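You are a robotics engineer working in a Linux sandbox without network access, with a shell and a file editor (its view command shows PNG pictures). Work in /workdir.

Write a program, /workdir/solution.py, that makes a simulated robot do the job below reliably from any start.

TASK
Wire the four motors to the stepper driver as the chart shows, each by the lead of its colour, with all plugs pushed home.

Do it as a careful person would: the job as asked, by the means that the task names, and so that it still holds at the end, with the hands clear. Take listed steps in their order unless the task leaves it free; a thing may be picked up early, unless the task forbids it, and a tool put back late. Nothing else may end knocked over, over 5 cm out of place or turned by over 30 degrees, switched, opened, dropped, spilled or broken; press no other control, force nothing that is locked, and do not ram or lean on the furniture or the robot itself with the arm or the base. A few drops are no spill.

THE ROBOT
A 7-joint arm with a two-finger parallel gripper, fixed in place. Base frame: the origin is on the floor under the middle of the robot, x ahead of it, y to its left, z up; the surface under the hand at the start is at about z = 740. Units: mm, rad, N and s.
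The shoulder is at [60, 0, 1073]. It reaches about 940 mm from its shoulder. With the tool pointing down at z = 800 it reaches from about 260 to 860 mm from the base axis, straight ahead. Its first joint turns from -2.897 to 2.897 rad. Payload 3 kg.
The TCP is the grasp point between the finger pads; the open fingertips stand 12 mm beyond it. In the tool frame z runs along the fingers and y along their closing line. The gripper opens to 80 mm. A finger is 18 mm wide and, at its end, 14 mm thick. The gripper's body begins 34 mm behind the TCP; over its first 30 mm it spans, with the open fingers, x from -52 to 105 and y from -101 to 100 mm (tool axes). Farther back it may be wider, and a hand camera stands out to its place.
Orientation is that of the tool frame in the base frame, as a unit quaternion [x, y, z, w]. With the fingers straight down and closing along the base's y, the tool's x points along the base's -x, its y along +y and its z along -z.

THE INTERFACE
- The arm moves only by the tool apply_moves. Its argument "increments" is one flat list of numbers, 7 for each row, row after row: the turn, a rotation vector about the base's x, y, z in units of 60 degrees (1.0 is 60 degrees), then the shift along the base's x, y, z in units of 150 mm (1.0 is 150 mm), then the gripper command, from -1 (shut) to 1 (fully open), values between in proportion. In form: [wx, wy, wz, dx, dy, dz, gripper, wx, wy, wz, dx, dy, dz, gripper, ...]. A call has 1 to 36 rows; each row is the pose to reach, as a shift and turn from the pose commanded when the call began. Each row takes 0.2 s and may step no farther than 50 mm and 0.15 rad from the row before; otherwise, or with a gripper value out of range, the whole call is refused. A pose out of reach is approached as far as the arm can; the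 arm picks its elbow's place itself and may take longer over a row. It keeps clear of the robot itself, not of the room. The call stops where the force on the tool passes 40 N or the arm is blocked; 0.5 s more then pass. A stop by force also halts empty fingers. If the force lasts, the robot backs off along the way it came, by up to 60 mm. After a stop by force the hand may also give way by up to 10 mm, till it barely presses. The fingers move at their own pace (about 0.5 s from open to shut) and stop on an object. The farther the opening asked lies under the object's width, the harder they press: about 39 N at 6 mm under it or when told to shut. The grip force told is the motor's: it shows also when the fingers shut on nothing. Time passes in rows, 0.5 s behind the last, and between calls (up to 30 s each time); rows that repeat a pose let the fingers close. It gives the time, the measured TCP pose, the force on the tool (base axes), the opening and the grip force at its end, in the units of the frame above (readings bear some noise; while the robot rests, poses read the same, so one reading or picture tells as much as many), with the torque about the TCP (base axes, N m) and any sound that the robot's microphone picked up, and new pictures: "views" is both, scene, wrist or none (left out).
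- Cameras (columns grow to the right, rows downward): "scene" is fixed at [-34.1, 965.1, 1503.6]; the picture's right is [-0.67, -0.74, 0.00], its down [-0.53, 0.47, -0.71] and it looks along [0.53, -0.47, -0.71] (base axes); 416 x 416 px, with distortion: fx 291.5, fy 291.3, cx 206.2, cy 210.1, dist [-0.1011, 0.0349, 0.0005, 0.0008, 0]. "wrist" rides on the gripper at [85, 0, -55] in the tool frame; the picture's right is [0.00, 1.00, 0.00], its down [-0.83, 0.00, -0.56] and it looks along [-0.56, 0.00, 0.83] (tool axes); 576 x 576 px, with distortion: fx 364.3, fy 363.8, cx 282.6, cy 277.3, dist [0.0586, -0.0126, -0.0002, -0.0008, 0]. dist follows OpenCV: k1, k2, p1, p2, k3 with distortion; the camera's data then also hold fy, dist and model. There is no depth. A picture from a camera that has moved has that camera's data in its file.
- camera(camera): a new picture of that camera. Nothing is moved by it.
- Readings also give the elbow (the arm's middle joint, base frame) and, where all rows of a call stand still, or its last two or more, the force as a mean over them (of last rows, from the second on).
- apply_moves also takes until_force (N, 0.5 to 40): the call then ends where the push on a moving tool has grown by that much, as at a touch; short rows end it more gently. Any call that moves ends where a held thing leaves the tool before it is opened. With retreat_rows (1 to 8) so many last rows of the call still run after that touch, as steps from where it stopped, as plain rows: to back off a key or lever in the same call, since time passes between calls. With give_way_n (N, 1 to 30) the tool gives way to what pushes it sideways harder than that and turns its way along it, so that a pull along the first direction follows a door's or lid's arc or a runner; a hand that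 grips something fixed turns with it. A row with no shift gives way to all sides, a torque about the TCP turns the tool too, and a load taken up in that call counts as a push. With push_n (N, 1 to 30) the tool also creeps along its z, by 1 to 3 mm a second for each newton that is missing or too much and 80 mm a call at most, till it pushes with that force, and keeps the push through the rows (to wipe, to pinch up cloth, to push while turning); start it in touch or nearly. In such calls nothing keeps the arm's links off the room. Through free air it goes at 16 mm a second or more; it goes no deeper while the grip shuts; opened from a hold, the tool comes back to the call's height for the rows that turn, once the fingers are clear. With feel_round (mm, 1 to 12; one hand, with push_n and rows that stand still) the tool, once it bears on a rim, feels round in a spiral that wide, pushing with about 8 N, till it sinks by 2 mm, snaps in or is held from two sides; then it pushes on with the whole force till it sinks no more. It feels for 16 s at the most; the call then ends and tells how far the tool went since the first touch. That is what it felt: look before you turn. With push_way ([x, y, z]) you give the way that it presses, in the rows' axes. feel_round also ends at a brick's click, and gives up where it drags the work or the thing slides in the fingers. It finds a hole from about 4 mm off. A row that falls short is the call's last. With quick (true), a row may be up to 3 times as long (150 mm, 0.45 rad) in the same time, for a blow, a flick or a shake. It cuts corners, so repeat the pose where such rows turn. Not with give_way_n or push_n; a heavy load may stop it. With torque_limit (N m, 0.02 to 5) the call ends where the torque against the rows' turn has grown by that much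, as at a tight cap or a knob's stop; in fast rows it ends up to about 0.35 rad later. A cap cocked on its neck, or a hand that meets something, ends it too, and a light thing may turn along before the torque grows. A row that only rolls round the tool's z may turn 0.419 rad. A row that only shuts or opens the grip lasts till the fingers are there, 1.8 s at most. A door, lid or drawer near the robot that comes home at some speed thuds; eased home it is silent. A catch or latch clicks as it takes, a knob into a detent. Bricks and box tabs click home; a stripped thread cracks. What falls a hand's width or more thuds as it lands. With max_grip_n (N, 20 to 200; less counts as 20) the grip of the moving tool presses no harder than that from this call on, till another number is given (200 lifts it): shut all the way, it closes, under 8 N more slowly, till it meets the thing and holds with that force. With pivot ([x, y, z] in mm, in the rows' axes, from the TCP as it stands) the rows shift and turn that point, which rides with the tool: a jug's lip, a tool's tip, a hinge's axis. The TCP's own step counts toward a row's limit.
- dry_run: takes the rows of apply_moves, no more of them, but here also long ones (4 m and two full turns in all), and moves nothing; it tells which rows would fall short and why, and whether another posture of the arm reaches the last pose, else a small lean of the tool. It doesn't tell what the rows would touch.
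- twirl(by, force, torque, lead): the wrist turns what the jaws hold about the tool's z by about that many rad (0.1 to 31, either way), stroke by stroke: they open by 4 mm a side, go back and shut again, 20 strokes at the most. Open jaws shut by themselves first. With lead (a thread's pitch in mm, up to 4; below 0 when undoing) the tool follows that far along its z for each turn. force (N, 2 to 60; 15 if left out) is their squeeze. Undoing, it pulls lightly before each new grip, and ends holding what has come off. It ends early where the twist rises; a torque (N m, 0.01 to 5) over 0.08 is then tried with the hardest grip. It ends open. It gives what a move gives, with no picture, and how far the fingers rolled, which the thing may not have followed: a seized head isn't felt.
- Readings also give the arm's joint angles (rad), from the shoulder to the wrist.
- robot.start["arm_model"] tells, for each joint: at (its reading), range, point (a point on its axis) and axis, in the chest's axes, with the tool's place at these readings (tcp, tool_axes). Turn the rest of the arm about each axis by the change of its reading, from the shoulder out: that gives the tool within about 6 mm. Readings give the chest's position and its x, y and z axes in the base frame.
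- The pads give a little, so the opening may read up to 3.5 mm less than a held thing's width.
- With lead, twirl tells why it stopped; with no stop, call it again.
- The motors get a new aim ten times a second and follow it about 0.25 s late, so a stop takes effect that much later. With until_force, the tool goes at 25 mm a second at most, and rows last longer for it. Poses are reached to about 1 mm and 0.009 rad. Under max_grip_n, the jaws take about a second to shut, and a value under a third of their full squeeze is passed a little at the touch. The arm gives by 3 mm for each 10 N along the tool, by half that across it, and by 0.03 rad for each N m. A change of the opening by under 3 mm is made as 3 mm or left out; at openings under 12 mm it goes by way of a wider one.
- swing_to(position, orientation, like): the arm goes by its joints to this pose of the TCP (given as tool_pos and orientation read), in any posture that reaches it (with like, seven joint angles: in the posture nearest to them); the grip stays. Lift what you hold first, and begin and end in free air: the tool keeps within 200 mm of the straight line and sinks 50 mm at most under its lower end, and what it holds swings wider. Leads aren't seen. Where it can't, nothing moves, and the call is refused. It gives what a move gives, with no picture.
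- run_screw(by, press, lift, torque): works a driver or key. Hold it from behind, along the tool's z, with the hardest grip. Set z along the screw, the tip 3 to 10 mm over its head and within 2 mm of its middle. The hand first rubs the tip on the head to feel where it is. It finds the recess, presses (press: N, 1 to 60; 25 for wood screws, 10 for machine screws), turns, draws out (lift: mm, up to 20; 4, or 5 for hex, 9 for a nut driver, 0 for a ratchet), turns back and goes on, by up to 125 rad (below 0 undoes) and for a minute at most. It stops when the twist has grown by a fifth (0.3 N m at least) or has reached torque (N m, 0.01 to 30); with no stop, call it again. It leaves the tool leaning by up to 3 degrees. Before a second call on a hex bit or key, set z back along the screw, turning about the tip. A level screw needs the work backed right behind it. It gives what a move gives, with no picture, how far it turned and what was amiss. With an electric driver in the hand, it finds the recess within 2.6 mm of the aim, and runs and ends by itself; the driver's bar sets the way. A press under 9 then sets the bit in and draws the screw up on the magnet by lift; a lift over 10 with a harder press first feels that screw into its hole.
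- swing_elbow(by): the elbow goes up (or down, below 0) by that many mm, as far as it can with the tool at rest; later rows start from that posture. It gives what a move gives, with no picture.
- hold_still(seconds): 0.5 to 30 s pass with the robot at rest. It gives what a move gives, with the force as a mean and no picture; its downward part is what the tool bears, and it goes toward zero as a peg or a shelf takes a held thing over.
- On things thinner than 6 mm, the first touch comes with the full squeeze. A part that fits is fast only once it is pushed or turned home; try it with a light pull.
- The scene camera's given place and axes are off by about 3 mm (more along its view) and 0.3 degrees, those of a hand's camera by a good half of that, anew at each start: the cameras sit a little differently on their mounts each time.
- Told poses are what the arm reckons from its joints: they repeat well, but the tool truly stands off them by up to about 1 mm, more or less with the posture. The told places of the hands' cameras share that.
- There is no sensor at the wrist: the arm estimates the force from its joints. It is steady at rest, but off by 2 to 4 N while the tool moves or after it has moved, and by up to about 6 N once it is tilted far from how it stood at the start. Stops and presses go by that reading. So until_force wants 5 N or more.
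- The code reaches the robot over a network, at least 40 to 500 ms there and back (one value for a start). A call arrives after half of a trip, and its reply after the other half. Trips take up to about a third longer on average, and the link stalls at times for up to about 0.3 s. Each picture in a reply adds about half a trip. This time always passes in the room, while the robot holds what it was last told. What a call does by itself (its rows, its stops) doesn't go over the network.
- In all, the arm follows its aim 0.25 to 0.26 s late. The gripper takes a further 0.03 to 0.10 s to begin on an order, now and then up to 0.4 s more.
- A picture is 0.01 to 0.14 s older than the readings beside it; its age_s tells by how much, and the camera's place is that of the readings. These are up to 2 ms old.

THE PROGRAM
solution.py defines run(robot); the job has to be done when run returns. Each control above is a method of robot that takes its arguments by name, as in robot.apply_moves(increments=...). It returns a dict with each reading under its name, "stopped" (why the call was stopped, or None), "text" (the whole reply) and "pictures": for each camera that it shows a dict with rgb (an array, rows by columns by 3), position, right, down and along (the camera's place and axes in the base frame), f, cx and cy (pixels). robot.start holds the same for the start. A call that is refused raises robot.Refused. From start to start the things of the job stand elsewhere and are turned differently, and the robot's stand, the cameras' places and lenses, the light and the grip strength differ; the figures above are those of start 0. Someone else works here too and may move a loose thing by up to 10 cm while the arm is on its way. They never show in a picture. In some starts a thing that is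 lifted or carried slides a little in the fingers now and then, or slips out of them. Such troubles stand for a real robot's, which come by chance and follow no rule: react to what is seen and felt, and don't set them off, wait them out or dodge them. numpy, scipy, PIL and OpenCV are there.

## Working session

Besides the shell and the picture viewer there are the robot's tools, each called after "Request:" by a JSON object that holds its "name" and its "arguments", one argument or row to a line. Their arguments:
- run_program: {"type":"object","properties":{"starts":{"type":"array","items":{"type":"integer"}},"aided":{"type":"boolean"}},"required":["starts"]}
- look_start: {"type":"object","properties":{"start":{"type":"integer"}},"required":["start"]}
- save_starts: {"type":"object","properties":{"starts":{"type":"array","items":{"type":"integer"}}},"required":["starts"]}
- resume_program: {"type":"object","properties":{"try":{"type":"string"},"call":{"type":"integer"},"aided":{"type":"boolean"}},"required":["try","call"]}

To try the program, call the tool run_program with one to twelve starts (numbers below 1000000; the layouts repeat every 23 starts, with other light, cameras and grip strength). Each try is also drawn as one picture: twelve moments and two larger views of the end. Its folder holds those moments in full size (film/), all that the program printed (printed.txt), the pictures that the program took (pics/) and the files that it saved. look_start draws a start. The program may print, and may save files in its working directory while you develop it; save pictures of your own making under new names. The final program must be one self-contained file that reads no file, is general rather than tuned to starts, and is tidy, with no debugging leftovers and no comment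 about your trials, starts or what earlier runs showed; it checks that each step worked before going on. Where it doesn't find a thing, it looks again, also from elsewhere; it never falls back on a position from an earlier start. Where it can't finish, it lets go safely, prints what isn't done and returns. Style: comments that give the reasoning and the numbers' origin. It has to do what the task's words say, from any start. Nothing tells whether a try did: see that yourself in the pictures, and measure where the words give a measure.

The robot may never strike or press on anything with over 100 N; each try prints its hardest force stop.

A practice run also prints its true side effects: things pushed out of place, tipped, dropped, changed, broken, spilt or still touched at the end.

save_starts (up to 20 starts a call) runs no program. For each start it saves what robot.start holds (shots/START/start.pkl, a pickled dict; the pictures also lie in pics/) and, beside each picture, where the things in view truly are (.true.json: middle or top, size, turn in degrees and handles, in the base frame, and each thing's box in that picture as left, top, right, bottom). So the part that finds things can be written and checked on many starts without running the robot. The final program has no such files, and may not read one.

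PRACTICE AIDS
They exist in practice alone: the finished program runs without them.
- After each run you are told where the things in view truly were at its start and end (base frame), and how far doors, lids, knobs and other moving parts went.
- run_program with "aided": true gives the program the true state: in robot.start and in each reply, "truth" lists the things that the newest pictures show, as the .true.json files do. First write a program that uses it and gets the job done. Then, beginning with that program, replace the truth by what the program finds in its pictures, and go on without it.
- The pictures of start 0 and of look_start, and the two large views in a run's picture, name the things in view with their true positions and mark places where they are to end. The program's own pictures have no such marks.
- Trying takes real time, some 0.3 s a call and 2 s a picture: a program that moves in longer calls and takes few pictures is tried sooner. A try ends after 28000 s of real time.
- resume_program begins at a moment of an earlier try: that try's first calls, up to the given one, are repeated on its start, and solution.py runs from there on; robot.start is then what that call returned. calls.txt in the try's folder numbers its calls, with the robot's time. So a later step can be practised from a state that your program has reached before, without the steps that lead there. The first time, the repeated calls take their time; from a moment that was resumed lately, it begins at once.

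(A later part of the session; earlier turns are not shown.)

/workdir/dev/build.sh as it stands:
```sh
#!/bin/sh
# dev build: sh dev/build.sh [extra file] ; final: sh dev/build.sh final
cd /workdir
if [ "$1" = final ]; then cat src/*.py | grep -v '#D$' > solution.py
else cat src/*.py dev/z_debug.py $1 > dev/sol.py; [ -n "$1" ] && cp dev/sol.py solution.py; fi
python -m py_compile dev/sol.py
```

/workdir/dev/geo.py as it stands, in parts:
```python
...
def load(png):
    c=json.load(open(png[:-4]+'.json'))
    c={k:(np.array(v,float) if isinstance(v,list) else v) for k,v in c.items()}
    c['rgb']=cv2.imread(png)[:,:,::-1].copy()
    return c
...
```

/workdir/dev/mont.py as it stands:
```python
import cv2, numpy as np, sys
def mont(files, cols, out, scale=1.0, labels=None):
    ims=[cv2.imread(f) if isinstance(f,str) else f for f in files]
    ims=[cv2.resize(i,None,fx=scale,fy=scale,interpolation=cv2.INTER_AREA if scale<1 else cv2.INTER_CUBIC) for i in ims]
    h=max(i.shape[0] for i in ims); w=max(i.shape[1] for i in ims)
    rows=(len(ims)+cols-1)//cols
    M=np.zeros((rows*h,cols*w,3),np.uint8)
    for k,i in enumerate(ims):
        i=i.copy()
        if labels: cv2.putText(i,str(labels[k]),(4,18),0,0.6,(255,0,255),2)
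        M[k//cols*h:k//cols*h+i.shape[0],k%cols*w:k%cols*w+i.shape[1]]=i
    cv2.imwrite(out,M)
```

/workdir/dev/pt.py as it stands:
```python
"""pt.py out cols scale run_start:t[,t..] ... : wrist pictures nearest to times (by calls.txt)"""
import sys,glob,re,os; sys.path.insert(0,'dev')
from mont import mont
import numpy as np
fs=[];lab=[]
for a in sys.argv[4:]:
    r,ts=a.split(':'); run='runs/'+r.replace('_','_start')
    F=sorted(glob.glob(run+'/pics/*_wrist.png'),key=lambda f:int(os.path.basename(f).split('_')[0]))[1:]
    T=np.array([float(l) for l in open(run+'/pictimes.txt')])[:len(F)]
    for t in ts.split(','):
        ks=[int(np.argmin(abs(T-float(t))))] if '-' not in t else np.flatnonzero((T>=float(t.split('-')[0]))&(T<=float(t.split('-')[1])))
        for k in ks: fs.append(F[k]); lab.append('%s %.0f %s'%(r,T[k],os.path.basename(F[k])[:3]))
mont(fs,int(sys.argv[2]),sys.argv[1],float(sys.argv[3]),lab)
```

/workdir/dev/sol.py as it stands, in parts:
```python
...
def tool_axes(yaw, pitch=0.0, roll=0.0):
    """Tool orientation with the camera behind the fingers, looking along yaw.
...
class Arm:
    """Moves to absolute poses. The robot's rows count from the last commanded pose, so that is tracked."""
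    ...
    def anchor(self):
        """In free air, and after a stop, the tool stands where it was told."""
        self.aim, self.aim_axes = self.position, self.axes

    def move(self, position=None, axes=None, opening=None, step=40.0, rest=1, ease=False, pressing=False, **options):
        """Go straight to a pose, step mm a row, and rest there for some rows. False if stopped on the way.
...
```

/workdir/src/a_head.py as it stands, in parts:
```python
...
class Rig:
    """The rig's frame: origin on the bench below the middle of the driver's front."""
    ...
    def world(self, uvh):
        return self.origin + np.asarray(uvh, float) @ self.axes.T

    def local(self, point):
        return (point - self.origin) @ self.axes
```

View /workdir/dev/a.png

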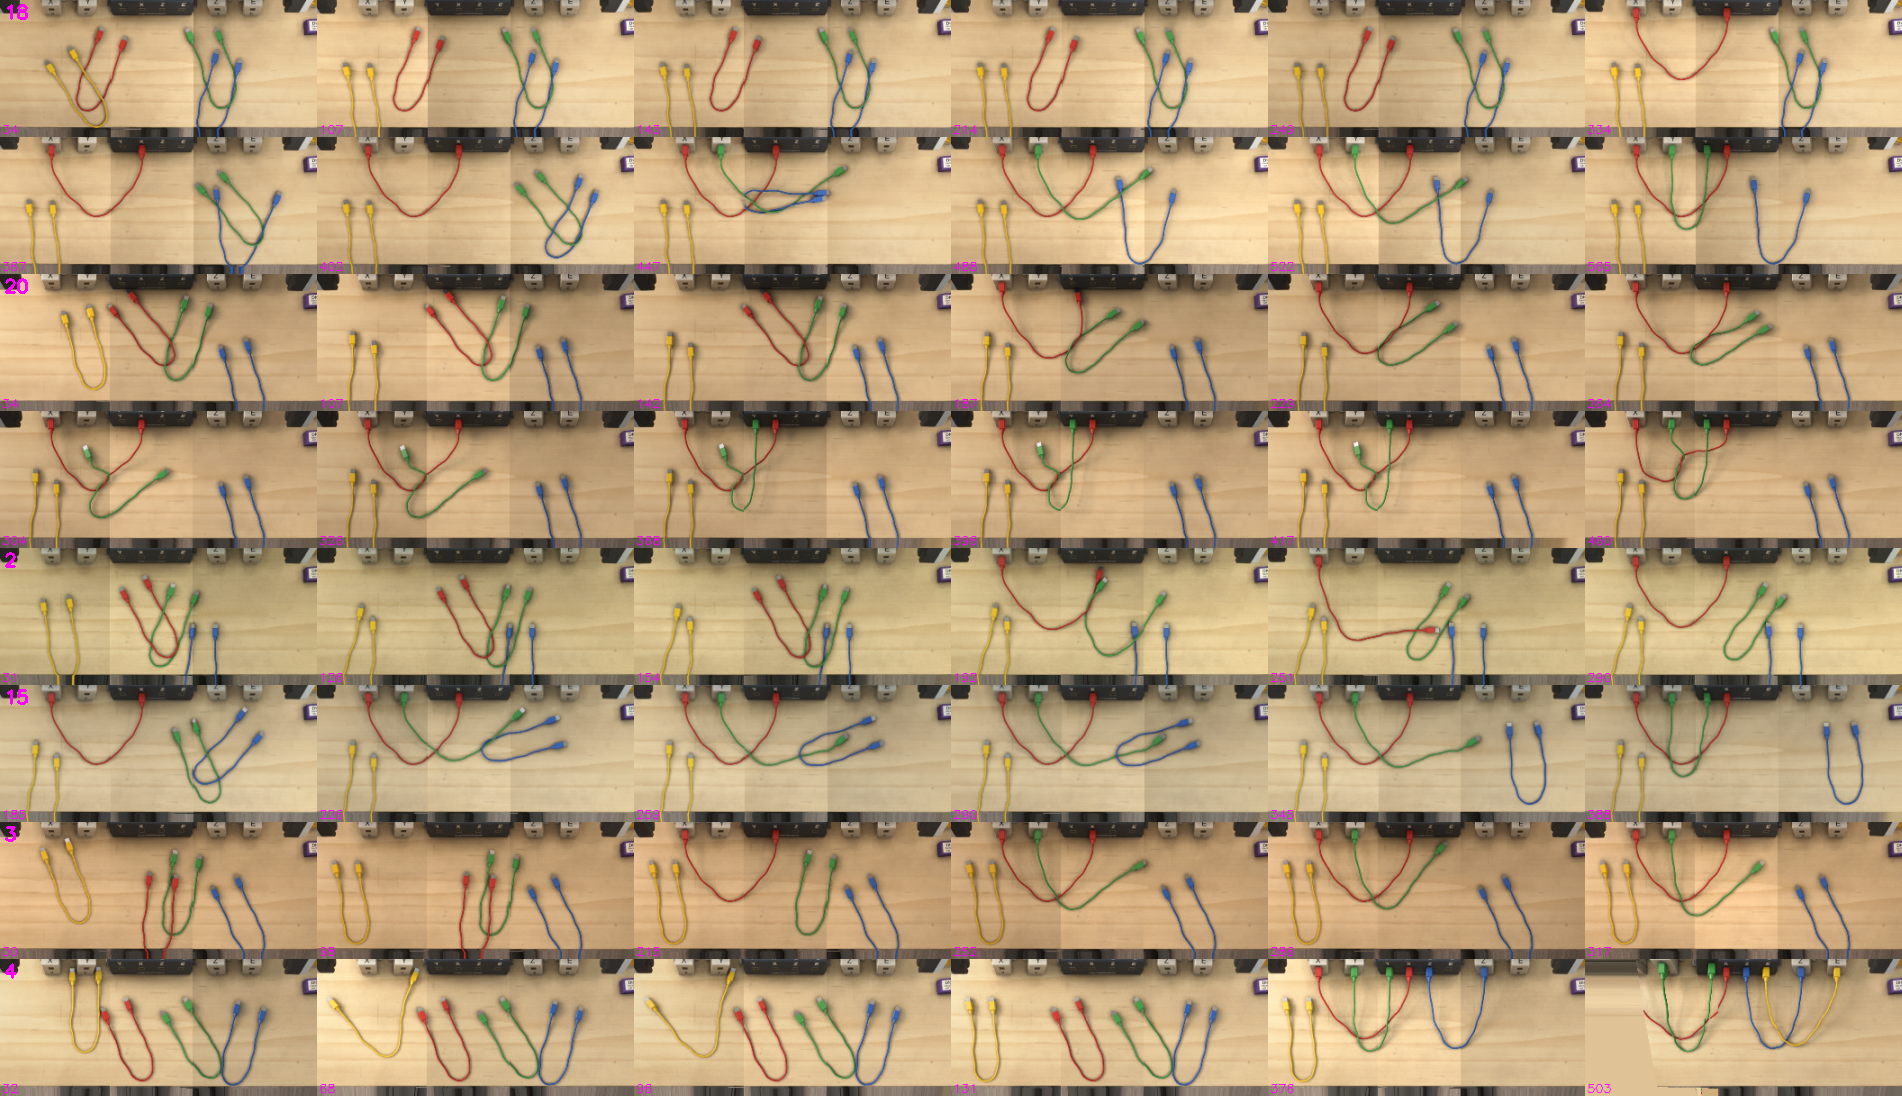

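```bash
cd /workdir && grep -h hover runs/012_start20/log.txt | sed -n '7,14p' | tr '\n' ';'; echo; grep -B5 -h LOST runs/012_start{2,15}/log.txt | grep -v hover | cut -c1-140 | head -24; python dev/pt.py dev/a.png 4 0.75 012_20:309-317,385 
cat > dev/r_post.py <<'E'

def run(robot):
    import pickle
    arm=Arm(robot); o,y,m,w=pickle.load(open('/workdir/runs/012_start11/keep.pkl','rb'))['cal']; rig=Rig(o,y)
    def show(n): print(n,np.round(rig.local(arm.position)),np.round(arm.reply['joint angles'],2),np.round(arm.reply['elbow']),arm.reply['t'],arm.reply['stopped'])
    show('start')
    axes=tool_axes(rig.yaw,-22); p=rig.world([0,-110,250])
    arm.move(p,axes); show('mid')
    b=np.arctan2(p[1],p[0])
    try:
        arm.reply=robot.swing_to(position=p.tolist(),orientation=Rotation.from_matrix(axes).as_quat().tolist(),like=[b,0.3,0,1.8,0,0.7,b-rig.yaw]); print(arm.reply['text'][:200].replace('\n',' ')); show('swung')
    except robot.Refused as e: print('refused',e)
    arm.anchor(); arm.move(rig.world([-300,-110,250])); show('left')
E
sh dev/build.sh dev/r_post.py; sed -n '42,48p' runs/012_start11/calls.txt
```

```text
 274.8   hover [1.78 0.74 0.14] 0.99; 316.8   hover [1.39 0.22 0.12] 0.49; 337.4   hover [0.36 0.24 -0.02] 1.00; 380.4   hover [1.23 -0.09 0.18] 0.57; 407.6   hover [1.55 0.21 0.17] 0.46; 429.9   hover [0.69 0.26 0.12] 0.63; 470.1   hover [0.90 -0.05 -0.05] 1.00; 513.8   hover [1.10 0.07 -0.10] 0.99;
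 133.5   measured [-74.3 -91.6 6.48] 28.0 rise -0.24 roll 0.84 score 1.00 1
 133.5   grasp [0.00 back 3.50 tip 2 open 30 twist 0.00 True]
 142.1   shut 14.4 26.9 [0.23 0.35 -0.01]
 142.1   hold [-0.51 0.60 0.90] -0.79 0.91 112
 144.1   LOST 0.00 stopped in row 1: the held thing left the tool; the commanded pose is now the measured one
--
 676.8   measured [-276 -53.5 3.74] 10.9 rise -8.15 roll -10.7 score 0.78 1
 676.8   grasp [10.0 back 2.10 tip 2 open 26 twist 11.5 True]
 685.6   shut 14.4 27.1 [-0.39 -0.64 0.22]
 685.6   hold [2.41 1.02 0.32] -0.90 0.34 107
 687.9   LOST 0.00 stopped in row 3: the held thing left the tool; the commanded pose is now the measured one
 687.9   LOST 0.00 stopped in row 3: the held thing left the tool; the commanded pose is now the measured one
--
 258.6 LIFT blue [249 -90.0] [321 -90.0]
 266.6   measured [226 -59.5 7.30] -70.9 rise -2.42 roll 0.10 score 0.76 16
 266.6   grasp [6.00 back 3.50 tip 2.30 open 30 twist 0.00 False]
 276.1   shut 14.4 21.8 [0.23 -0.19 -0.24]
 278.5   LOST 0.00 stopped in row 3: the held thing left the tool; the commanded pose is now the measured one
42 106.7 s apply_moves
43 109.5 s apply_moves
44 110.3 s apply_moves
45 111.2 s apply_moves
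46 113.5 s apply_moves
47 116.0 s apply_moves
48 121.9 s apply_moves
```

View /workdir/dev/a.png

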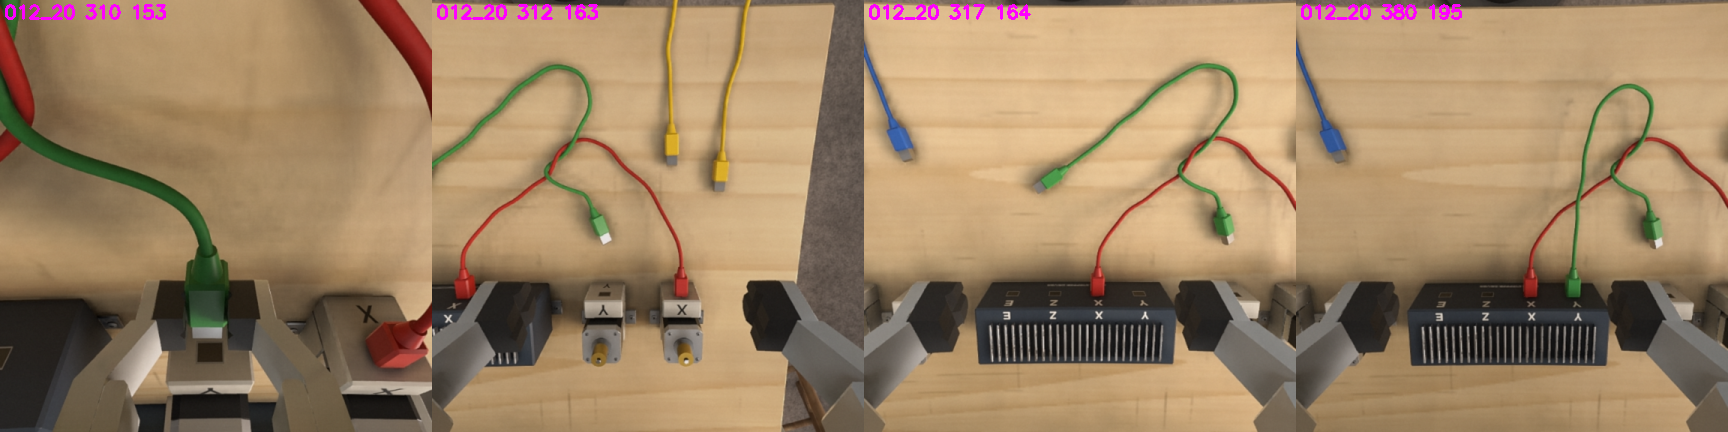

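Request:
{"name": "resume_program", "arguments": {
  "try": "012_start11",
  "call": 44
}}

```text
start 11: the program ran to its end; ended at 119 s after 3 calls; force stops 0; side effects: none; picture: runs/013_start11/film.png
truly, at the start (base frame, mm): motor lead middle [293.0, 299.0, 743.0]; lead plug middle [372.0, 401.0, 747.0], turned -57.0 degrees; lead plug middle [435.0, 293.0, 747.0], turned -80.0 degrees; motor lead middle [412.0, 288.0, 744.0]; lead plug middle [431.0, 407.0, 747.0], turned -34.0 degrees; lead plug middle [521.0, 376.0, 747.0], turned -38.0 degrees; motor lead middle [436.0, 130.0, 743.0]; lead plug middle [470.0, 253.0, 747.0], turned -32.0 degrees; lead plug middle [531.0, 215.0, 747.0], turned -32.0 degrees; motor lead middle [68.0, 470.0, 742.0]; lead plug middle [163.0, 555.0, 747.0], turned -65.0 degrees; lead plug middle [194.0, 490.0, 747.0], turned -64.0 degrees; dice pack middle [757.0, 148.0, 749.0], turned -41.0 degrees
truly, at the end (base frame, mm): motor lead middle [293.0, 299.0, 743.0]; lead plug middle [372.0, 401.0, 747.0], turned -57.0 degrees; lead plug middle [435.0, 293.0, 747.0], turned -81.0 degrees; motor lead middle [563.0, 106.0, 744.0]; lead plug middle [605.0, 224.0, 748.0], turned -42.0 degrees; lead plug middle [658.0, 187.0, 747.0], turned -27.0 degrees; motor lead middle [436.0, 130.0, 743.0]; lead plug middle [470.0, 253.0, 747.0], turned -32.0 degrees; lead plug middle [531.0, 215.0, 747.0], turned -32.0 degrees; motor lead middle [68.0, 470.0, 742.0]; lead plug middle [163.0, 555.0, 747.0], turned -65.0 degrees; lead plug middle [194.0, 490.0, 747.0], turned -64.0 degrees
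start [-123. -193.  119.] [ 2.86 -1.6  -1.58  2.28 -1.45  1.59  1.52] [ 386.   -8. 1064.] 110.3 None
mid [  -0. -110.  250.] [ 2.86 -1.2  -1.51  1.84 -0.92  1.79  0.8 ] [ 364.   -3. 1193.] 112.2 None
t: 116.2 tool_pos: [385.6, 412.4, 990.5] orientation: [-0.376, 0.907, -0.073, -0.175] force: [-0.9, 0.5, 0.2] moment: [-0.09, -0.13, -0.04] grip_width: 79.6 grip_force: 0.1 joint angles: [0.84, 0.241,
swung [   0. -110.  250.] [0.84 0.24 0.05 1.92 0.03 1.36 0.1 ] [ 160.  118. 1360.] 116.2 None
left [-300. -110.  250.] [1.14 0.56 0.25 1.47 0.08 1.45 0.56] [ 140.  222. 1299.] 118.8 None
```

```bash
cd /workdir; ls src dev; wc -l src/*; cat src/a_head* src/b_view* src/c_arm*
```

```text
dev:
__pycache__
a.png
b.png
base.py
brief.py
build.sh
cal.pkl
coarse.pkl
data.py
geo.py
h_job_old.py
maps.py
mont.py
o.txt
overs.py
pics.py
pt.py
r_direct.py
r_lay.py
r_none.py
r_park.py
r_post.py
s1.png
s2.png
sol.py
src_v1
t_cal.py
t_col.py
t_cross.py
t_cross2.py
t_hold.py
t_over.py
t_plug.py
t_rig.py
t_slid.py
tops.py
w1.png
w2.png
z_debug.py

src:
a_head.py
b_view.py
c_arm.py
d_rig.py
e_sock.py
f_plug.py
g_bench.py
h_grasp.py
i_hand.py
j_job.py
   73 src/a_head.py
   41 src/b_view.py
   65 src/c_arm.py
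   54 src/d_rig.py
  114 src/e_sock.py
  260 src/f_plug.py
   59 src/g_bench.py
  129 src/h_grasp.py
  266 src/i_hand.py
  292 src/j_job.py
 1353 total
import cv2
import numpy as np
from scipy.optimize import least_squares
from scipy.spatial.transform import Rotation

UP = np.array([0.0, 0.0, 1.0])
BENCH_Z = 740.0                      # from the robot's description

# The rig (two motors, the driver, two motors, screwed down in one row) in its own frame:
# u to the right along the row, v from the common front plane to the back, h above the bench.
# Sizes are measured on the parts; where the rig stands is always taken from pictures.
SOCKET_U = np.array([-275.0, -185.0, -75.0, -25.0, 25.0, 75.0, 185.0, 275.0])
SOCKET_NAMES = ["motor X", "motor Y", "driver Y", "driver X", "driver Z", "driver E", "motor Z", "motor E"]
SOCKET_H = 32.0
MOTOR_U = SOCKET_U[[0, 1, 6, 7]]
COLOURS = ["red", "green", "blue", "yellow"]
CABLE_LENGTH = 410.0                 # between a lead's two plugs

GRIP_PITCH = 12.0                    # degrees; leaning back so, the palm stays off the driver's top edge
GRIP_BACK = 3.5                      # TCP behind the body's middle: the fingers end 4 mm before the socket
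CARRY_H = 62.0                       # TCP height at which a held plug passes over the plugged cables
TRAVEL_H = 110.0                     # TCP height that clears the whole rig (the motor shafts end at 86)
HANG_H = 440.0                       # TCP height at which the far plug of a hanging lead touches the bench
HOME_GAP = 2.0                       # a plug counts as home within this; the pictures tell it to about 1 mm
# Where (u, v) plugs may be laid: the hand can turn there without meeting the rig, the cable still lies on the
# bench, and the bench's left edge and the things at its right end are 20 mm or more away.
LAYING_AREA = np.arange(-375, 366, 10), np.arange(-170, -89, 10)


def unit(a):
    return a / np.linalg.norm(a, axis=-1, keepdims=True)


def turn(rotvec):
    return Rotation.from_rotvec(rotvec).as_matrix()


def heading(yaw):
    return np.array([np.cos(yaw), np.sin(yaw), 0.0])


def wrap(angle):
    return (angle + np.pi) % (2 * np.pi) - np.pi


def grid(*axes):
    return np.stack(np.meshgrid(*axes, indexing="ij"), -1).reshape(-1, len(axes)).astype(float)


def sample(image, pixels):
    """Bilinear look-up of an image at pixel places of any shape."""
    flat = np.asarray(pixels, np.float32).reshape(-1, 2)
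    count = len(flat)
    flat = np.pad(flat, ((0, -count % 1024), (0, 0))).reshape(-1, 1024, 2)
    out = cv2.remap(image, flat, None, cv2.INTER_LINEAR, borderMode=cv2.BORDER_REPLICATE)
    return out.reshape((-1,) + image.shape[2:])[:count].reshape(pixels.shape[:-1] + image.shape[2:])


class Rig:
    """The rig's frame: origin on the bench below the middle of the driver's front."""

    def __init__(self, origin, yaw):
        self.origin, self.yaw = np.array(origin, float), yaw
        self.v = heading(yaw)
        self.u = np.cross(self.v, UP)
        self.axes = np.stack([self.u, self.v, UP], 1)

    def world(self, uvh):
        return self.origin + np.asarray(uvh, float) @ self.axes.T

    def local(self, point):
        return (point - self.origin) @ self.axes


class View:
    """One picture with its camera's geometry."""

    def __init__(self, picture, mount=None):
        self.rgb = np.asarray(picture["rgb"], np.float32)
        self.size = self.rgb.shape[1::-1]
        self.told_position = np.array(picture["position"], float)
        a, _, b = np.linalg.svd(np.array([picture["right"], picture["down"], picture["along"]], float))
        self.told_axes = a @ b
        self.focal = np.array([picture["f"], picture.get("fy", picture["f"])])
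        self.centre = np.array([picture["cx"], picture["cy"]])
        self.dist = np.array(picture.get("dist", np.zeros(5)), float)
        self.remount(np.zeros(6) if mount is None else mount)

    def remount(self, mount):
        """Correct the told camera by a shift (mm) and a turn (rad), both in its own axes."""
        self.position = self.told_position + mount[:3] @ self.told_axes
        self.axes = turn(mount[3:]) @ self.told_axes

    def project(self, points):
        q = (points - self.position) @ self.axes.T
        depth = np.maximum(q[..., 2], 1e-3)
        x, y = q[..., 0] / depth, q[..., 1] / depth
        k1, k2, p1, p2, k3 = self.dist
        r2 = np.minimum(x * x + y * y, 2.0)      # the lens model only holds within the picture
        gain = 1 + r2 * (k1 + r2 * (k2 + r2 * k3))
        bent = np.stack([x * gain + 2 * p1 * x * y + p2 * (r2 + 2 * x * x),
                         y * gain + p1 * (r2 + 2 * y * y) + 2 * p2 * x * y], -1)
        return np.clip(bent * self.focal + self.centre, -1e4, 1e4)

    def inside(self, pixels, margin=2):
        return np.all((pixels > margin) & (pixels < np.array(self.size) - 1 - margin), -1)

    def on_plane(self, pixels, point, normal):
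        """Where the rays through these pixels meet a plane."""
        matrix = np.array([[self.focal[0], 0, self.centre[0]], [0, self.focal[1], self.centre[1]], [0, 0, 1]])
        flat = cv2.undistortPoints(np.asarray(pixels, float).reshape(-1, 1, 2), matrix, self.dist).reshape(-1, 2)
        rays = np.c_[flat, np.ones(len(flat))] @ self.axes
        return self.position + rays * ((point - self.position) @ normal / (rays @ normal))[:, None]


def tool_axes(yaw, pitch=0.0, roll=0.0):
    """Tool orientation with the camera behind the fingers, looking along yaw.

    pitch (degrees) leans the fingertips forward, roll (degrees) turns the hand about the heading.
    """
    ahead = heading(yaw)
    left = np.cross(UP, ahead)
    z = -UP * np.cos(np.radians(pitch)) + ahead * np.sin(np.radians(pitch))
    return turn(ahead * np.radians(roll)) @ np.stack([np.cross(left, z), left, z], 1)


class Arm:
    """Moves to absolute poses. The robot's rows count from the last commanded pose, so that is tracked."""

    def __init__(self, robot):
        self.robot, self.reply, self.opening = robot, robot.start, 80.0
        self.heard, self.stopped = "", None
        self.anchor()

    @property
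    def position(self):
        return np.array(self.reply["tool_pos"], float)

    @property
    def axes(self):
        return Rotation.from_quat(self.reply["orientation"]).as_matrix()

    @property
    def force(self):
        return np.array(self.reply.get("mean force", self.reply["force"]), float)

    @property
    def width(self):
        return self.reply["grip_width"]

    def anchor(self):
        """In free air, and after a stop, the tool stands where it was told."""
        self.aim, self.aim_axes = self.position, self.axes

    def move(self, position=None, axes=None, opening=None, step=40.0, rest=1, ease=False, pressing=False, **options):
        """Go straight to a pose, step mm a row, and rest there for some rows. False if stopped on the way.

        With ease it starts and ends slowly, so that a hanging lead doesn't swing.
        """
        start, start_axes = self.aim, self.aim_axes
        shift = np.zeros(3) if position is None else position - start
        spin = Rotation.from_matrix(np.eye(3) if axes is None else axes @ start_axes.T).as_rotvec()
        self.opening = self.opening if opening is None else opening
        count = int(np.ceil(max(np.linalg.norm(shift) / step, np.linalg.norm(spin) / 0.13, 1e-6) * (1.5 if ease else 1)))
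        shares = np.minimum(np.arange(1, count + rest + 1) / count, 1.0)
        if ease:
            shares = shares ** 2 * (3 - 2 * shares)
        self.heard, done = "", 0.0
        for batch in np.array_split(shares, (len(shares) + 35) // 36):        # a call has 36 rows at most
            rows = [np.r_[share * spin / (np.pi / 3), share * shift / 150, self.opening / 40 - 1] for share in batch - done]
            self.reply = self.robot.apply_moves(increments=np.ravel(rows).tolist(), **options)
            self.heard += str(self.reply.get("heard", ""))
            self.stopped, done = self.reply["stopped"], batch[-1]
            if self.stopped:
                break
        self.aim, self.aim_axes = start + shift, turn(spin) @ start_axes
        if self.stopped or not pressing:
            self.anchor()
        return not self.stopped
```

```bash
cd /workdir; cat src/j_job*; cat dev/z_debug.py dev/build.sh dev/r_none.py dev/r_post.py
```

```text
class Job(Hand):
    """The order of the work. Each step begins with a fresh look at the bench, so that a plug that has
    slipped, been moved or come out again is simply dealt with where it now is."""

    def __init__(self, robot):
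        super().__init__(robot)
        self.bench, self.order = None, []
        self.gaps = np.full(8, np.inf)       # how far each socket's plug lacks from home
        self.steps, self.shifts, self.lifts, self.misses = np.zeros((4, 4), int)     # counts for each colour
        self.jams = np.zeros(8, int)         # for each socket: how often a nose didn't enter
        self.failed = []                     # grasps that came out wrong

    # What is where

    def sockets(self, colour):
        return [k for k in range(8) if self.chart[k] == colour]

    def empty_sockets(self, colour):
        return [k for k in self.sockets(colour) if np.isinf(self.gaps[k])]

    def unfinished(self):
        return [colour for colour in self.order if self.gaps[self.sockets(colour)].max() > HOME_GAP]

    def check_sockets(self, indices):
        view = self.look(self.rig.world([SOCKET_U[indices].mean(), -115, 165]), self.rig.yaw, 0)
        for index in indices:
            self.gaps[index] = self.gap_at(index, view)
            LOG("  close look", index, self.gaps[index], self.score)  #D

    def loose(self, colour):
        """The loose plugs of a colour, from left to right."""
        # A plug in a socket is seen too, at the place where its sight line meets the bench.
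        ghosts = [view.on_plane(view.project(self.seat(k, self.gaps[k]).position), self.rig.world([0, 0, 7]), UP)[0]
                  for k in self.sockets(colour) if np.isfinite(self.gaps[k]) for view in self.bench.views]
        plugs = [plug for plug in self.bench.plugs[colour]
                 if all(np.linalg.norm(plug.position - ghost) > 14 for ghost in ghosts)]
        return sorted(plugs[:len(self.empty_sockets(colour))], key=lambda plug: plug.position @ self.rig.u)

    def places(self, plugs):
        return np.array([self.rig.local(plug.position)[:2] for plug in plugs]).reshape(-1, 2)

    def scan(self):
        """Look over the bench from above, and farther out too while a plug is missing."""
        rig, views, plans = self.rig, [], []
        side = 1 if rig.local(self.arm.position)[0] > 0 else -1
        rounds = [[(230 * side, -170), (0, -170), (-230 * side, -170)], [(-330 * side, -240), (0, -260), (330 * side, -240)]]
        for stations in rounds:
            for u, v in stations:
                views.append(self.look(rig.world([u, v, 330]), rig.yaw, -22))
                plans.append(plan(views[-1], rig))
            self.bench = Bench(views, plans, rig)
            if stations is rounds[0]:
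                far = []  #D
                for index, u in enumerate(SOCKET_U):
                    gap = self.gap_at(index, min(views, key=lambda view: abs(rig.local(view.position)[0] - u)))
                    far.append(gap)  #D
                    if min(gap, self.gaps[index]) < np.inf and max(gap, self.gaps[index]) > HOME_GAP:
                        self.check_sockets([index])          # not as it was left
            if all(len(self.loose(colour)) == len(self.empty_sockets(colour)) for colour in self.unfinished()[:1]):
                break
        LOG("scan", len(views), far, ["rgby"[a] + ">" + "rgby"[b] for a, b in self.bench.crossings], [("rgby"[c], *np.round(self.places([p])[0]).astype(int), int(np.degrees(wrap(p.yaw - rig.yaw)))) for c in range(4) for p in self.loose(c)])  #D
        MAP(self)  #D

    # Where a plug may be laid

    def place_cost(self, colour, places):
        """How badly places (u, v) suit a plug of this colour, as mm of detour."""
        cost = 4 * self.bench.crowding(colour, places)
        for other in self.order[:self.order.index(colour)]:
            if self.empty_sockets(other):
                cost += 1000 * under_loop(self.sockets(other), places)
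                if (colour, other) in self.bench.crossings:
                    cost += 4 * np.maximum(80 - self.bench.distance(other, places), 0)
        for index in set(self.sockets(colour)) - set(self.empty_sockets(colour)):
            cost += 1000 * (np.linalg.norm(places - [SOCKET_U[index], 0], axis=-1) > CABLE_LENGTH - 40)
        return cost

    def free_place(self, colour, near, avoid=()):
        places = grid(*LAYING_AREA)
        cost = np.linalg.norm(places - near, axis=1) + self.place_cost(colour, places)
        for place in avoid:
            cost += 1000 * (np.linalg.norm(places - place, axis=1) < 50)
        return places[np.argmin(cost)]

    def free_pair(self, colour, now, whole=False):
        """Two places side by side near the places now. With whole, the cable's U behind them counts too."""
        middles = grid(*LAYING_AREA, [0] if whole else [-25, 0, 25])
        sides = np.array([-1, 1])
        pairs = np.stack([middles[:, :1] + (36 if whole else 31) * sides, middles[:, 1:2] - middles[:, 2:] * sides], -1)
        outside = [(pairs[..., k] < line[0] - 5) | (pairs[..., k] > line[-1] + 5) for k, line in enumerate(LAYING_AREA)]
        cost = np.linalg.norm(pairs - now, axis=-1) * (0.3 if whole else 1) + self.place_cost(colour, pairs)
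        cost += 2000 * np.any(outside, 0)
        if whole:
            cost += self.bench.crowding(colour, pairs[:, :, None] - grid([0], [40, 80, 120, 160])).sum(-1)
        return pairs[np.argmin(cost.sum(1))]

    # Single steps

    def take(self, rough):
        """Measure a plug and take it by the best grasp: (grasp, plug), or (None, None)."""
        colour, views = rough.colour, self.look_around(rough)
        self.misses[colour] += 1
        plug = measure_plug(views, rough, self.rig)
        if plug is None:
            return None, None
        others = [other for each in range(4) for other in self.loose(each) if np.linalg.norm(other.position - plug.position) > 14]
        grasps = list_grasps(views + self.bench.views, plug, others, self.rig)
        for grasp in grasps:
            grasp.cost += 8 * sum(np.linalg.norm(grasp.position - old.position) < 5 and abs(wrap(grasp.yaw - old.yaw)) < 0.1
                                  for old in self.failed)
        grasp = min(grasps, key=lambda grasp: grasp.cost, default=None)
        LOG("  grasp", grasp and (grasp.cost, "back", grasp.back, "tip", grasp.tip_h, "open", grasp.opening, "twist", np.degrees(wrap(grasp.yaw - plug.yaw)), grasp.true))  #D
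        if grasp is None or grasp.cost > 14 + 6 * self.misses[colour]:       # a risky grasp waits for the other plug
            return None, None
        if not self.close_on(grasp, plug):
            self.failed.append(grasp)
            return None, None
        self.misses[colour] = 0
        if grasp.on_cable:
            self.draw_out(grasp)
        return grasp, plug

    def lay_aside(self, grasp, rough, roll=0):
        """Lay the held plug at the nearest place where it can be taken well."""
        mates = self.places([plug for plug in self.loose(rough.colour) if plug is not rough])
        place = self.free_place(rough.colour, self.rig.local(self.arm.position)[:2], mates)
        LOG("  ASIDE", place, roll)  #D
        self.put_down(grasp, place, roll)

    def park(self, colour, in_the_way):
        """Move one of a lead's plugs toward a place where the leads before it won't touch it."""
        plugs = self.loose(colour)
        now = self.places(plugs)
        targets = self.free_pair(colour, now) if len(plugs) == 2 else self.free_place(colour, now[0])[None]
        ways = targets - now
        turns = range(len(plugs))[::1 if ways[:, 0].sum() < 0 else -1]       # the leading plug first
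        turns = [k for k in turns if in_the_way[k] or abs(ways[k, 0]) > 35]
        k = turns[self.misses[colour] % len(turns)]
        LOG("PARK", COLOURS[colour], k, targets)  #D
        grasp, _ = self.take(plugs[k])
        if grasp is not None:
            self.put_down(grasp, targets[k])

    def lift_aside(self, colour):
        """Lift a whole lead off the one below it."""
        self.lifts[colour] += 1
        plugs = self.loose(colour)
        near, far = self.free_pair(colour, self.places(plugs), whole=True)
        LOG("LIFT", COLOURS[colour], near, far)  #D
        rough = plugs[self.misses[colour] % 2]
        grasp, _ = self.take(rough)
        if grasp is None:
            return
        if grasp.on_cable or grasp.reversed:
            self.lay_aside(grasp, rough)
        elif self.hoist(far, near):
            self.put_down(grasp, near)
        else:
            self.let_go()

    def pins(self, upper, lower):
        """Whether a lead lies on another one close to its plug, and is free to be lifted off."""
        return ((upper, lower) in self.bench.crossings and not self.bench.covered(upper) and self.lifts[upper] < 3
                and len(self.loose(upper)) == 2 and len(self.loose(lower)) > 0
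                and self.bench.distance(upper, self.places(self.loose(lower))).min() < 50)

    def make_room(self, colour, other):
        """Take one step to clear the way for a lead; False if the other lead isn't in its way.

        A plug that ends under a wired loop would have to be dug out, and one that lies on the cable would be
        carried off with it.
        """
        places = self.places(self.loose(other))
        if not len(places) or self.shifts[other] >= 8:
            return False
        buried = under_loop(self.sockets(colour), places)
        riding = (self.bench.distance(colour, places) < 55) & ((other, colour) in self.bench.crossings)
        if buried.any() and self.pins(colour, other):
            self.lift_aside(colour)
        elif not buried.any() and self.pins(other, colour):
            self.lift_aside(other)
        elif (buried | riding).any():
            self.park(other, buried | riding)
        else:
            return False
        self.shifts[other] += 1
        return True

    def finish_plug(self, index, grasp, rough, aim):
        """Push a lined-up plug home and let go, or draw it back and lay it down for a new grasp."""
        arm, rig = self.arm, self.rig
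        gap = np.inf if aim is None else self.press(index, *aim)
        if gap < 1:
            arm.move(opening=28, rest=3)
            arm.move(arm.position + 40 * UP - 15 * rig.v, step=20, rest=2, views="wrist")
            self.gaps[index] = self.gap_at(index, self.view())
            LOG("  seated", index, self.gaps[index], self.score)  #D
        elif arm.width > 1:
            u, v, h = rig.local(arm.position)
            arm.move(rig.world([u, min(v, -65), h]), step=15)
            self.gaps[index] = np.inf
            # A nose that fails to enter twice may be on its narrow side: rolled past its edge, it falls flat.
            self.jams[index] += 10.5 <= gap < np.inf
            roll = 55 * (-1) ** self.jams[index] if self.jams[index] > 1 and 10.5 <= gap < np.inf else 0
            self.lay_aside(grasp, rough, roll)
        else:
            self.let_go()

    def reseat(self, index):
        """Push home a plug that sticks in its socket only part of the way."""
        LOG("RESEAT", index)  #D
        rough = self.seat(index, self.gaps[index])
        grasp, plug = self.take(rough)
        if grasp is not None:
            self.finish_plug(index, grasp, rough, (self.first_hold(plug), None) if grasp.true else None)

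    def connect(self, colour):
        """Plug one end of a lead."""
        plugs, sockets = self.loose(colour), self.empty_sockets(colour)
        if not plugs:
            return
        places, mouths = self.places(plugs), np.c_[SOCKET_U[sockets], np.zeros(len(sockets))]
        # The plug that leads on the way to the sockets goes first, so that the lead keeps its U.
        leading = -1 if places[:, 0].mean() < mouths[:, 0].mean() else 0
        k = (leading + self.misses[colour]) % len(plugs)
        index = sockets[k]
        # Where that would drag the other plug far, across the wired leads, the whole lead is lifted over them.
        # So is a lead whose other plug isn't to be seen, as when it hangs over the bench's edge.
        far_off = len(sockets) == 2 and (len(plugs) == 1 or np.linalg.norm(places[leading + 1] - mouths[leading]) > CABLE_LENGTH + 70)
        hoisting = far_off and not self.bench.covered(colour)
        if hoisting:
            k, index = self.misses[colour] % len(plugs), sockets[0]
        elif far_off:
            index = sockets[leading + 1]
        LOG("CONNECT", COLOURS[colour], k, index, "hoist" if hoisting else "")  #D
        grasp, plug = self.take(plugs[k])
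        if grasp is None:
            return
        if not grasp.true:
            self.lay_aside(grasp, plugs[k])
            return
        hold = self.first_hold(plug)
        if hoisting and not self.hoist(self.free_place(colour, mouths[0] + [225, -110]), mouths[0] + [0, -70]):
            self.let_go()
            return
        self.finish_plug(index, grasp, plugs[k], self.line_up(hold, index, wary=self.steps[colour] < 8))

    def work(self):
        """Wire the motors from left to right, till a close look finds all plugs home or the tries are spent."""
        self.order = [self.chart[k] for k in range(8) if SOCKET_NAMES[k].startswith("motor")]
        while True:
            todo = [colour for colour in self.unfinished() if self.steps[colour] < 14]
            if not todo:
                for first in range(0, 8, 2):
                    self.check_sockets([7 - first, 6 - first])
                if all(self.steps[colour] >= 14 for colour in self.unfinished()):
                    return
            self.scan()
            todo = [colour for colour in self.unfinished() if self.steps[colour] < 14]
            if not todo or any(self.make_room(todo[0], other) for other in todo[1:]):
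                continue
            self.steps[todo[0]] += 1
            partly = [k for k in self.sockets(todo[0]) if HOME_GAP < self.gaps[k] < np.inf]
            if partly:
                self.reseat(partly[0])
            else:
                self.connect(todo[0])

    def withdraw(self):
        """Leave the hand open and well clear of the leads."""
        if self.arm.opening < 20:
            self.let_go()
        self.arm.move(np.r_[self.arm.position[:2], max(self.arm.position[2], BENCH_Z + 220)])


def run(robot):
    job = Job(robot)
    _JOB[0] = job  #D
    try:
        if job.locate_rig():
            KEEP("cal", (job.rig.origin, job.rig.yaw, job.mount, job.wood))  #D
            job.work()
        else:
            print("Not done: the motors, the driver and their chart weren't found.")
    except robot.Refused as refusal:
        print("Stopped, as a move was refused:", refusal)
    job.withdraw()
    if job.rig is not None: TOP(job, "end")  #D
    missing = [SOCKET_NAMES[k] for k in range(8) if job.gaps[k] > HOME_GAP]
    print("Not done: no plug is home in " + ", ".join(missing) + "." if missing else "All eight plugs are home.")

import pickle as _pk, os as _os
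_JOB=[None]; _N=[0]; _TILES=[]; _KEEP={}
def _f(x):
    if isinstance(x,(float,np.floating)): return '%.2f'%x if abs(x)<10 else '%.1f'%x if abs(x)<100 else '%.0f'%x
    if isinstance(x,(list,tuple,np.ndarray)): return '['+' '.join(_f(y) for y in x)+']'
    return str(x)
def LOG(*a):
    t=_JOB[0].arm.reply['t'] if _JOB[0] else 0
    if _JOB[0]: open('log.txt','a').write('%6.1f '%t+' '.join(_f(x) for x in a)+'\n')
def KEEP(name,obj):
    if _JOB[0]: _KEEP[name]=obj; _pk.dump(_KEEP,open('keep.pkl','wb'))
def SHOW(name,views,p):
    if not _JOB[0]: return
    for v in views:
        half=70; c=v.project(p.position); x0,y0=np.clip((c-half).astype(int),0,576-2*half)
        im=cv2.resize(np.clip(v.rgb,0,255).astype(np.uint8)[y0:y0+2*half,x0:x0+2*half],None,fx=1.5,fy=1.5,interpolation=cv2.INTER_CUBIC)
        o=outline(v,p)[0]
        for q in (v.project(p.world(o)) if len(o) else []): 
            x,y=((q-[x0,y0]+.5)*1.5).astype(int)
            if 0<=x<210 and 0<=y<210: im[y,x]=255
        cv2.putText(im,'%s %.0f'%(name,_JOB[0].arm.reply['t']),(2,12),0,0.4,(255,0,255),1)
        _TILES.append(im)
    n=len(_TILES); M=np.zeros(((n+7)//8*210,8*210,3),np.uint8)
    for k,im in enumerate(_TILES): M[k//8*210:k//8*210+210,k%8*210:k%8*210+210]=im
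    cv2.imwrite('tiles.jpg',M[:,:,::-1])
def TOP(job,name):
    rig=job.rig; v=View(job.aim_camera(rig.world([30,-190,520]),rig.yaw,-22),job.mount)
    us,vs=np.arange(-400,520,2.0),np.arange(60,-340,-2.0)
    px=v.project(rig.world(grid(us,vs,[5]))).reshape(len(us),len(vs),2)
    im=(sample(v.rgb,px)*v.inside(px)[...,None]).transpose(1,0,2).astype(np.uint8).copy()
    cv2.putText(im,name,(4,190),0,0.5,(255,0,255),1); _N[0]+=1
    cv2.imwrite('top%02d.png'%_N[0],im[:,:,::-1])
def MAP(job):
    rig=job.rig; us,vs=np.arange(-420,460,2.5),np.arange(40,-340,-2.5); P=rig.world(grid(us,vs,[5])).reshape(len(us),len(vs),3)
    im=np.zeros(P.shape,np.float32); best=np.full(P.shape[:2],1e9)
    for v in job.bench.views[:3]:
        px=v.project(P); d=np.abs((P-v.position)@rig.u)+1e4*~v.inside(px); m=d<best; im[m]=sample(v.rgb,px)[m]; best=np.minimum(best,d)
    im=im.transpose(1,0,2).astype(np.uint8).copy(); cv2.putText(im,'%.0f'%job.arm.reply['t'],(2,148),0,0.45,(255,0,255),1); _N[0]+=1
    cv2.imwrite('map%02d.png'%_N[0],im[:,:,::-1])
_pic=Hand.picture
def _picture(self):
    p=_pic(self); t=self.arm.reply['t']
    if _KEEP.get('lastt')!=t: _KEEP['lastt']=t; open('pictimes.txt','a').write('%.1f\n'%t)
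    return p
Hand.picture=_picture
#!/bin/sh
# dev build: sh dev/build.sh [extra file] ; final: sh dev/build.sh final
cd /workdir
if [ "$1" = final ]; then cat src/*.py | grep -v '#D$' > solution.py
else cat src/*.py dev/z_debug.py $1 > dev/sol.py; [ -n "$1" ] && cp dev/sol.py solution.py; fi
python -m py_compile dev/sol.py


def run(robot):
    import pickle
    arm=Arm(robot); o,y,m,w=pickle.load(open('/workdir/runs/012_start11/keep.pkl','rb'))['cal']; rig=Rig(o,y)
    def show(n): print(n,np.round(rig.local(arm.position)),np.round(arm.reply['joint angles'],2),np.round(arm.reply['elbow']),arm.reply['t'],arm.reply['stopped'])
    show('start')
    axes=tool_axes(rig.yaw,-22); p=rig.world([0,-110,250])
    arm.move(p,axes); show('mid')
    b=np.arctan2(p[1],p[0])
    try:
        arm.reply=robot.swing_to(position=p.tolist(),orientation=Rotation.from_matrix(axes).as_quat().tolist(),like=[b,0.3,0,1.8,0,0.7,b-rig.yaw]); print(arm.reply['text'][:200].replace('\n',' ')); show('swung')
    except robot.Refused as e: print('refused',e)
    arm.anchor(); arm.move(rig.world([-300,-110,250])); show('left')
```

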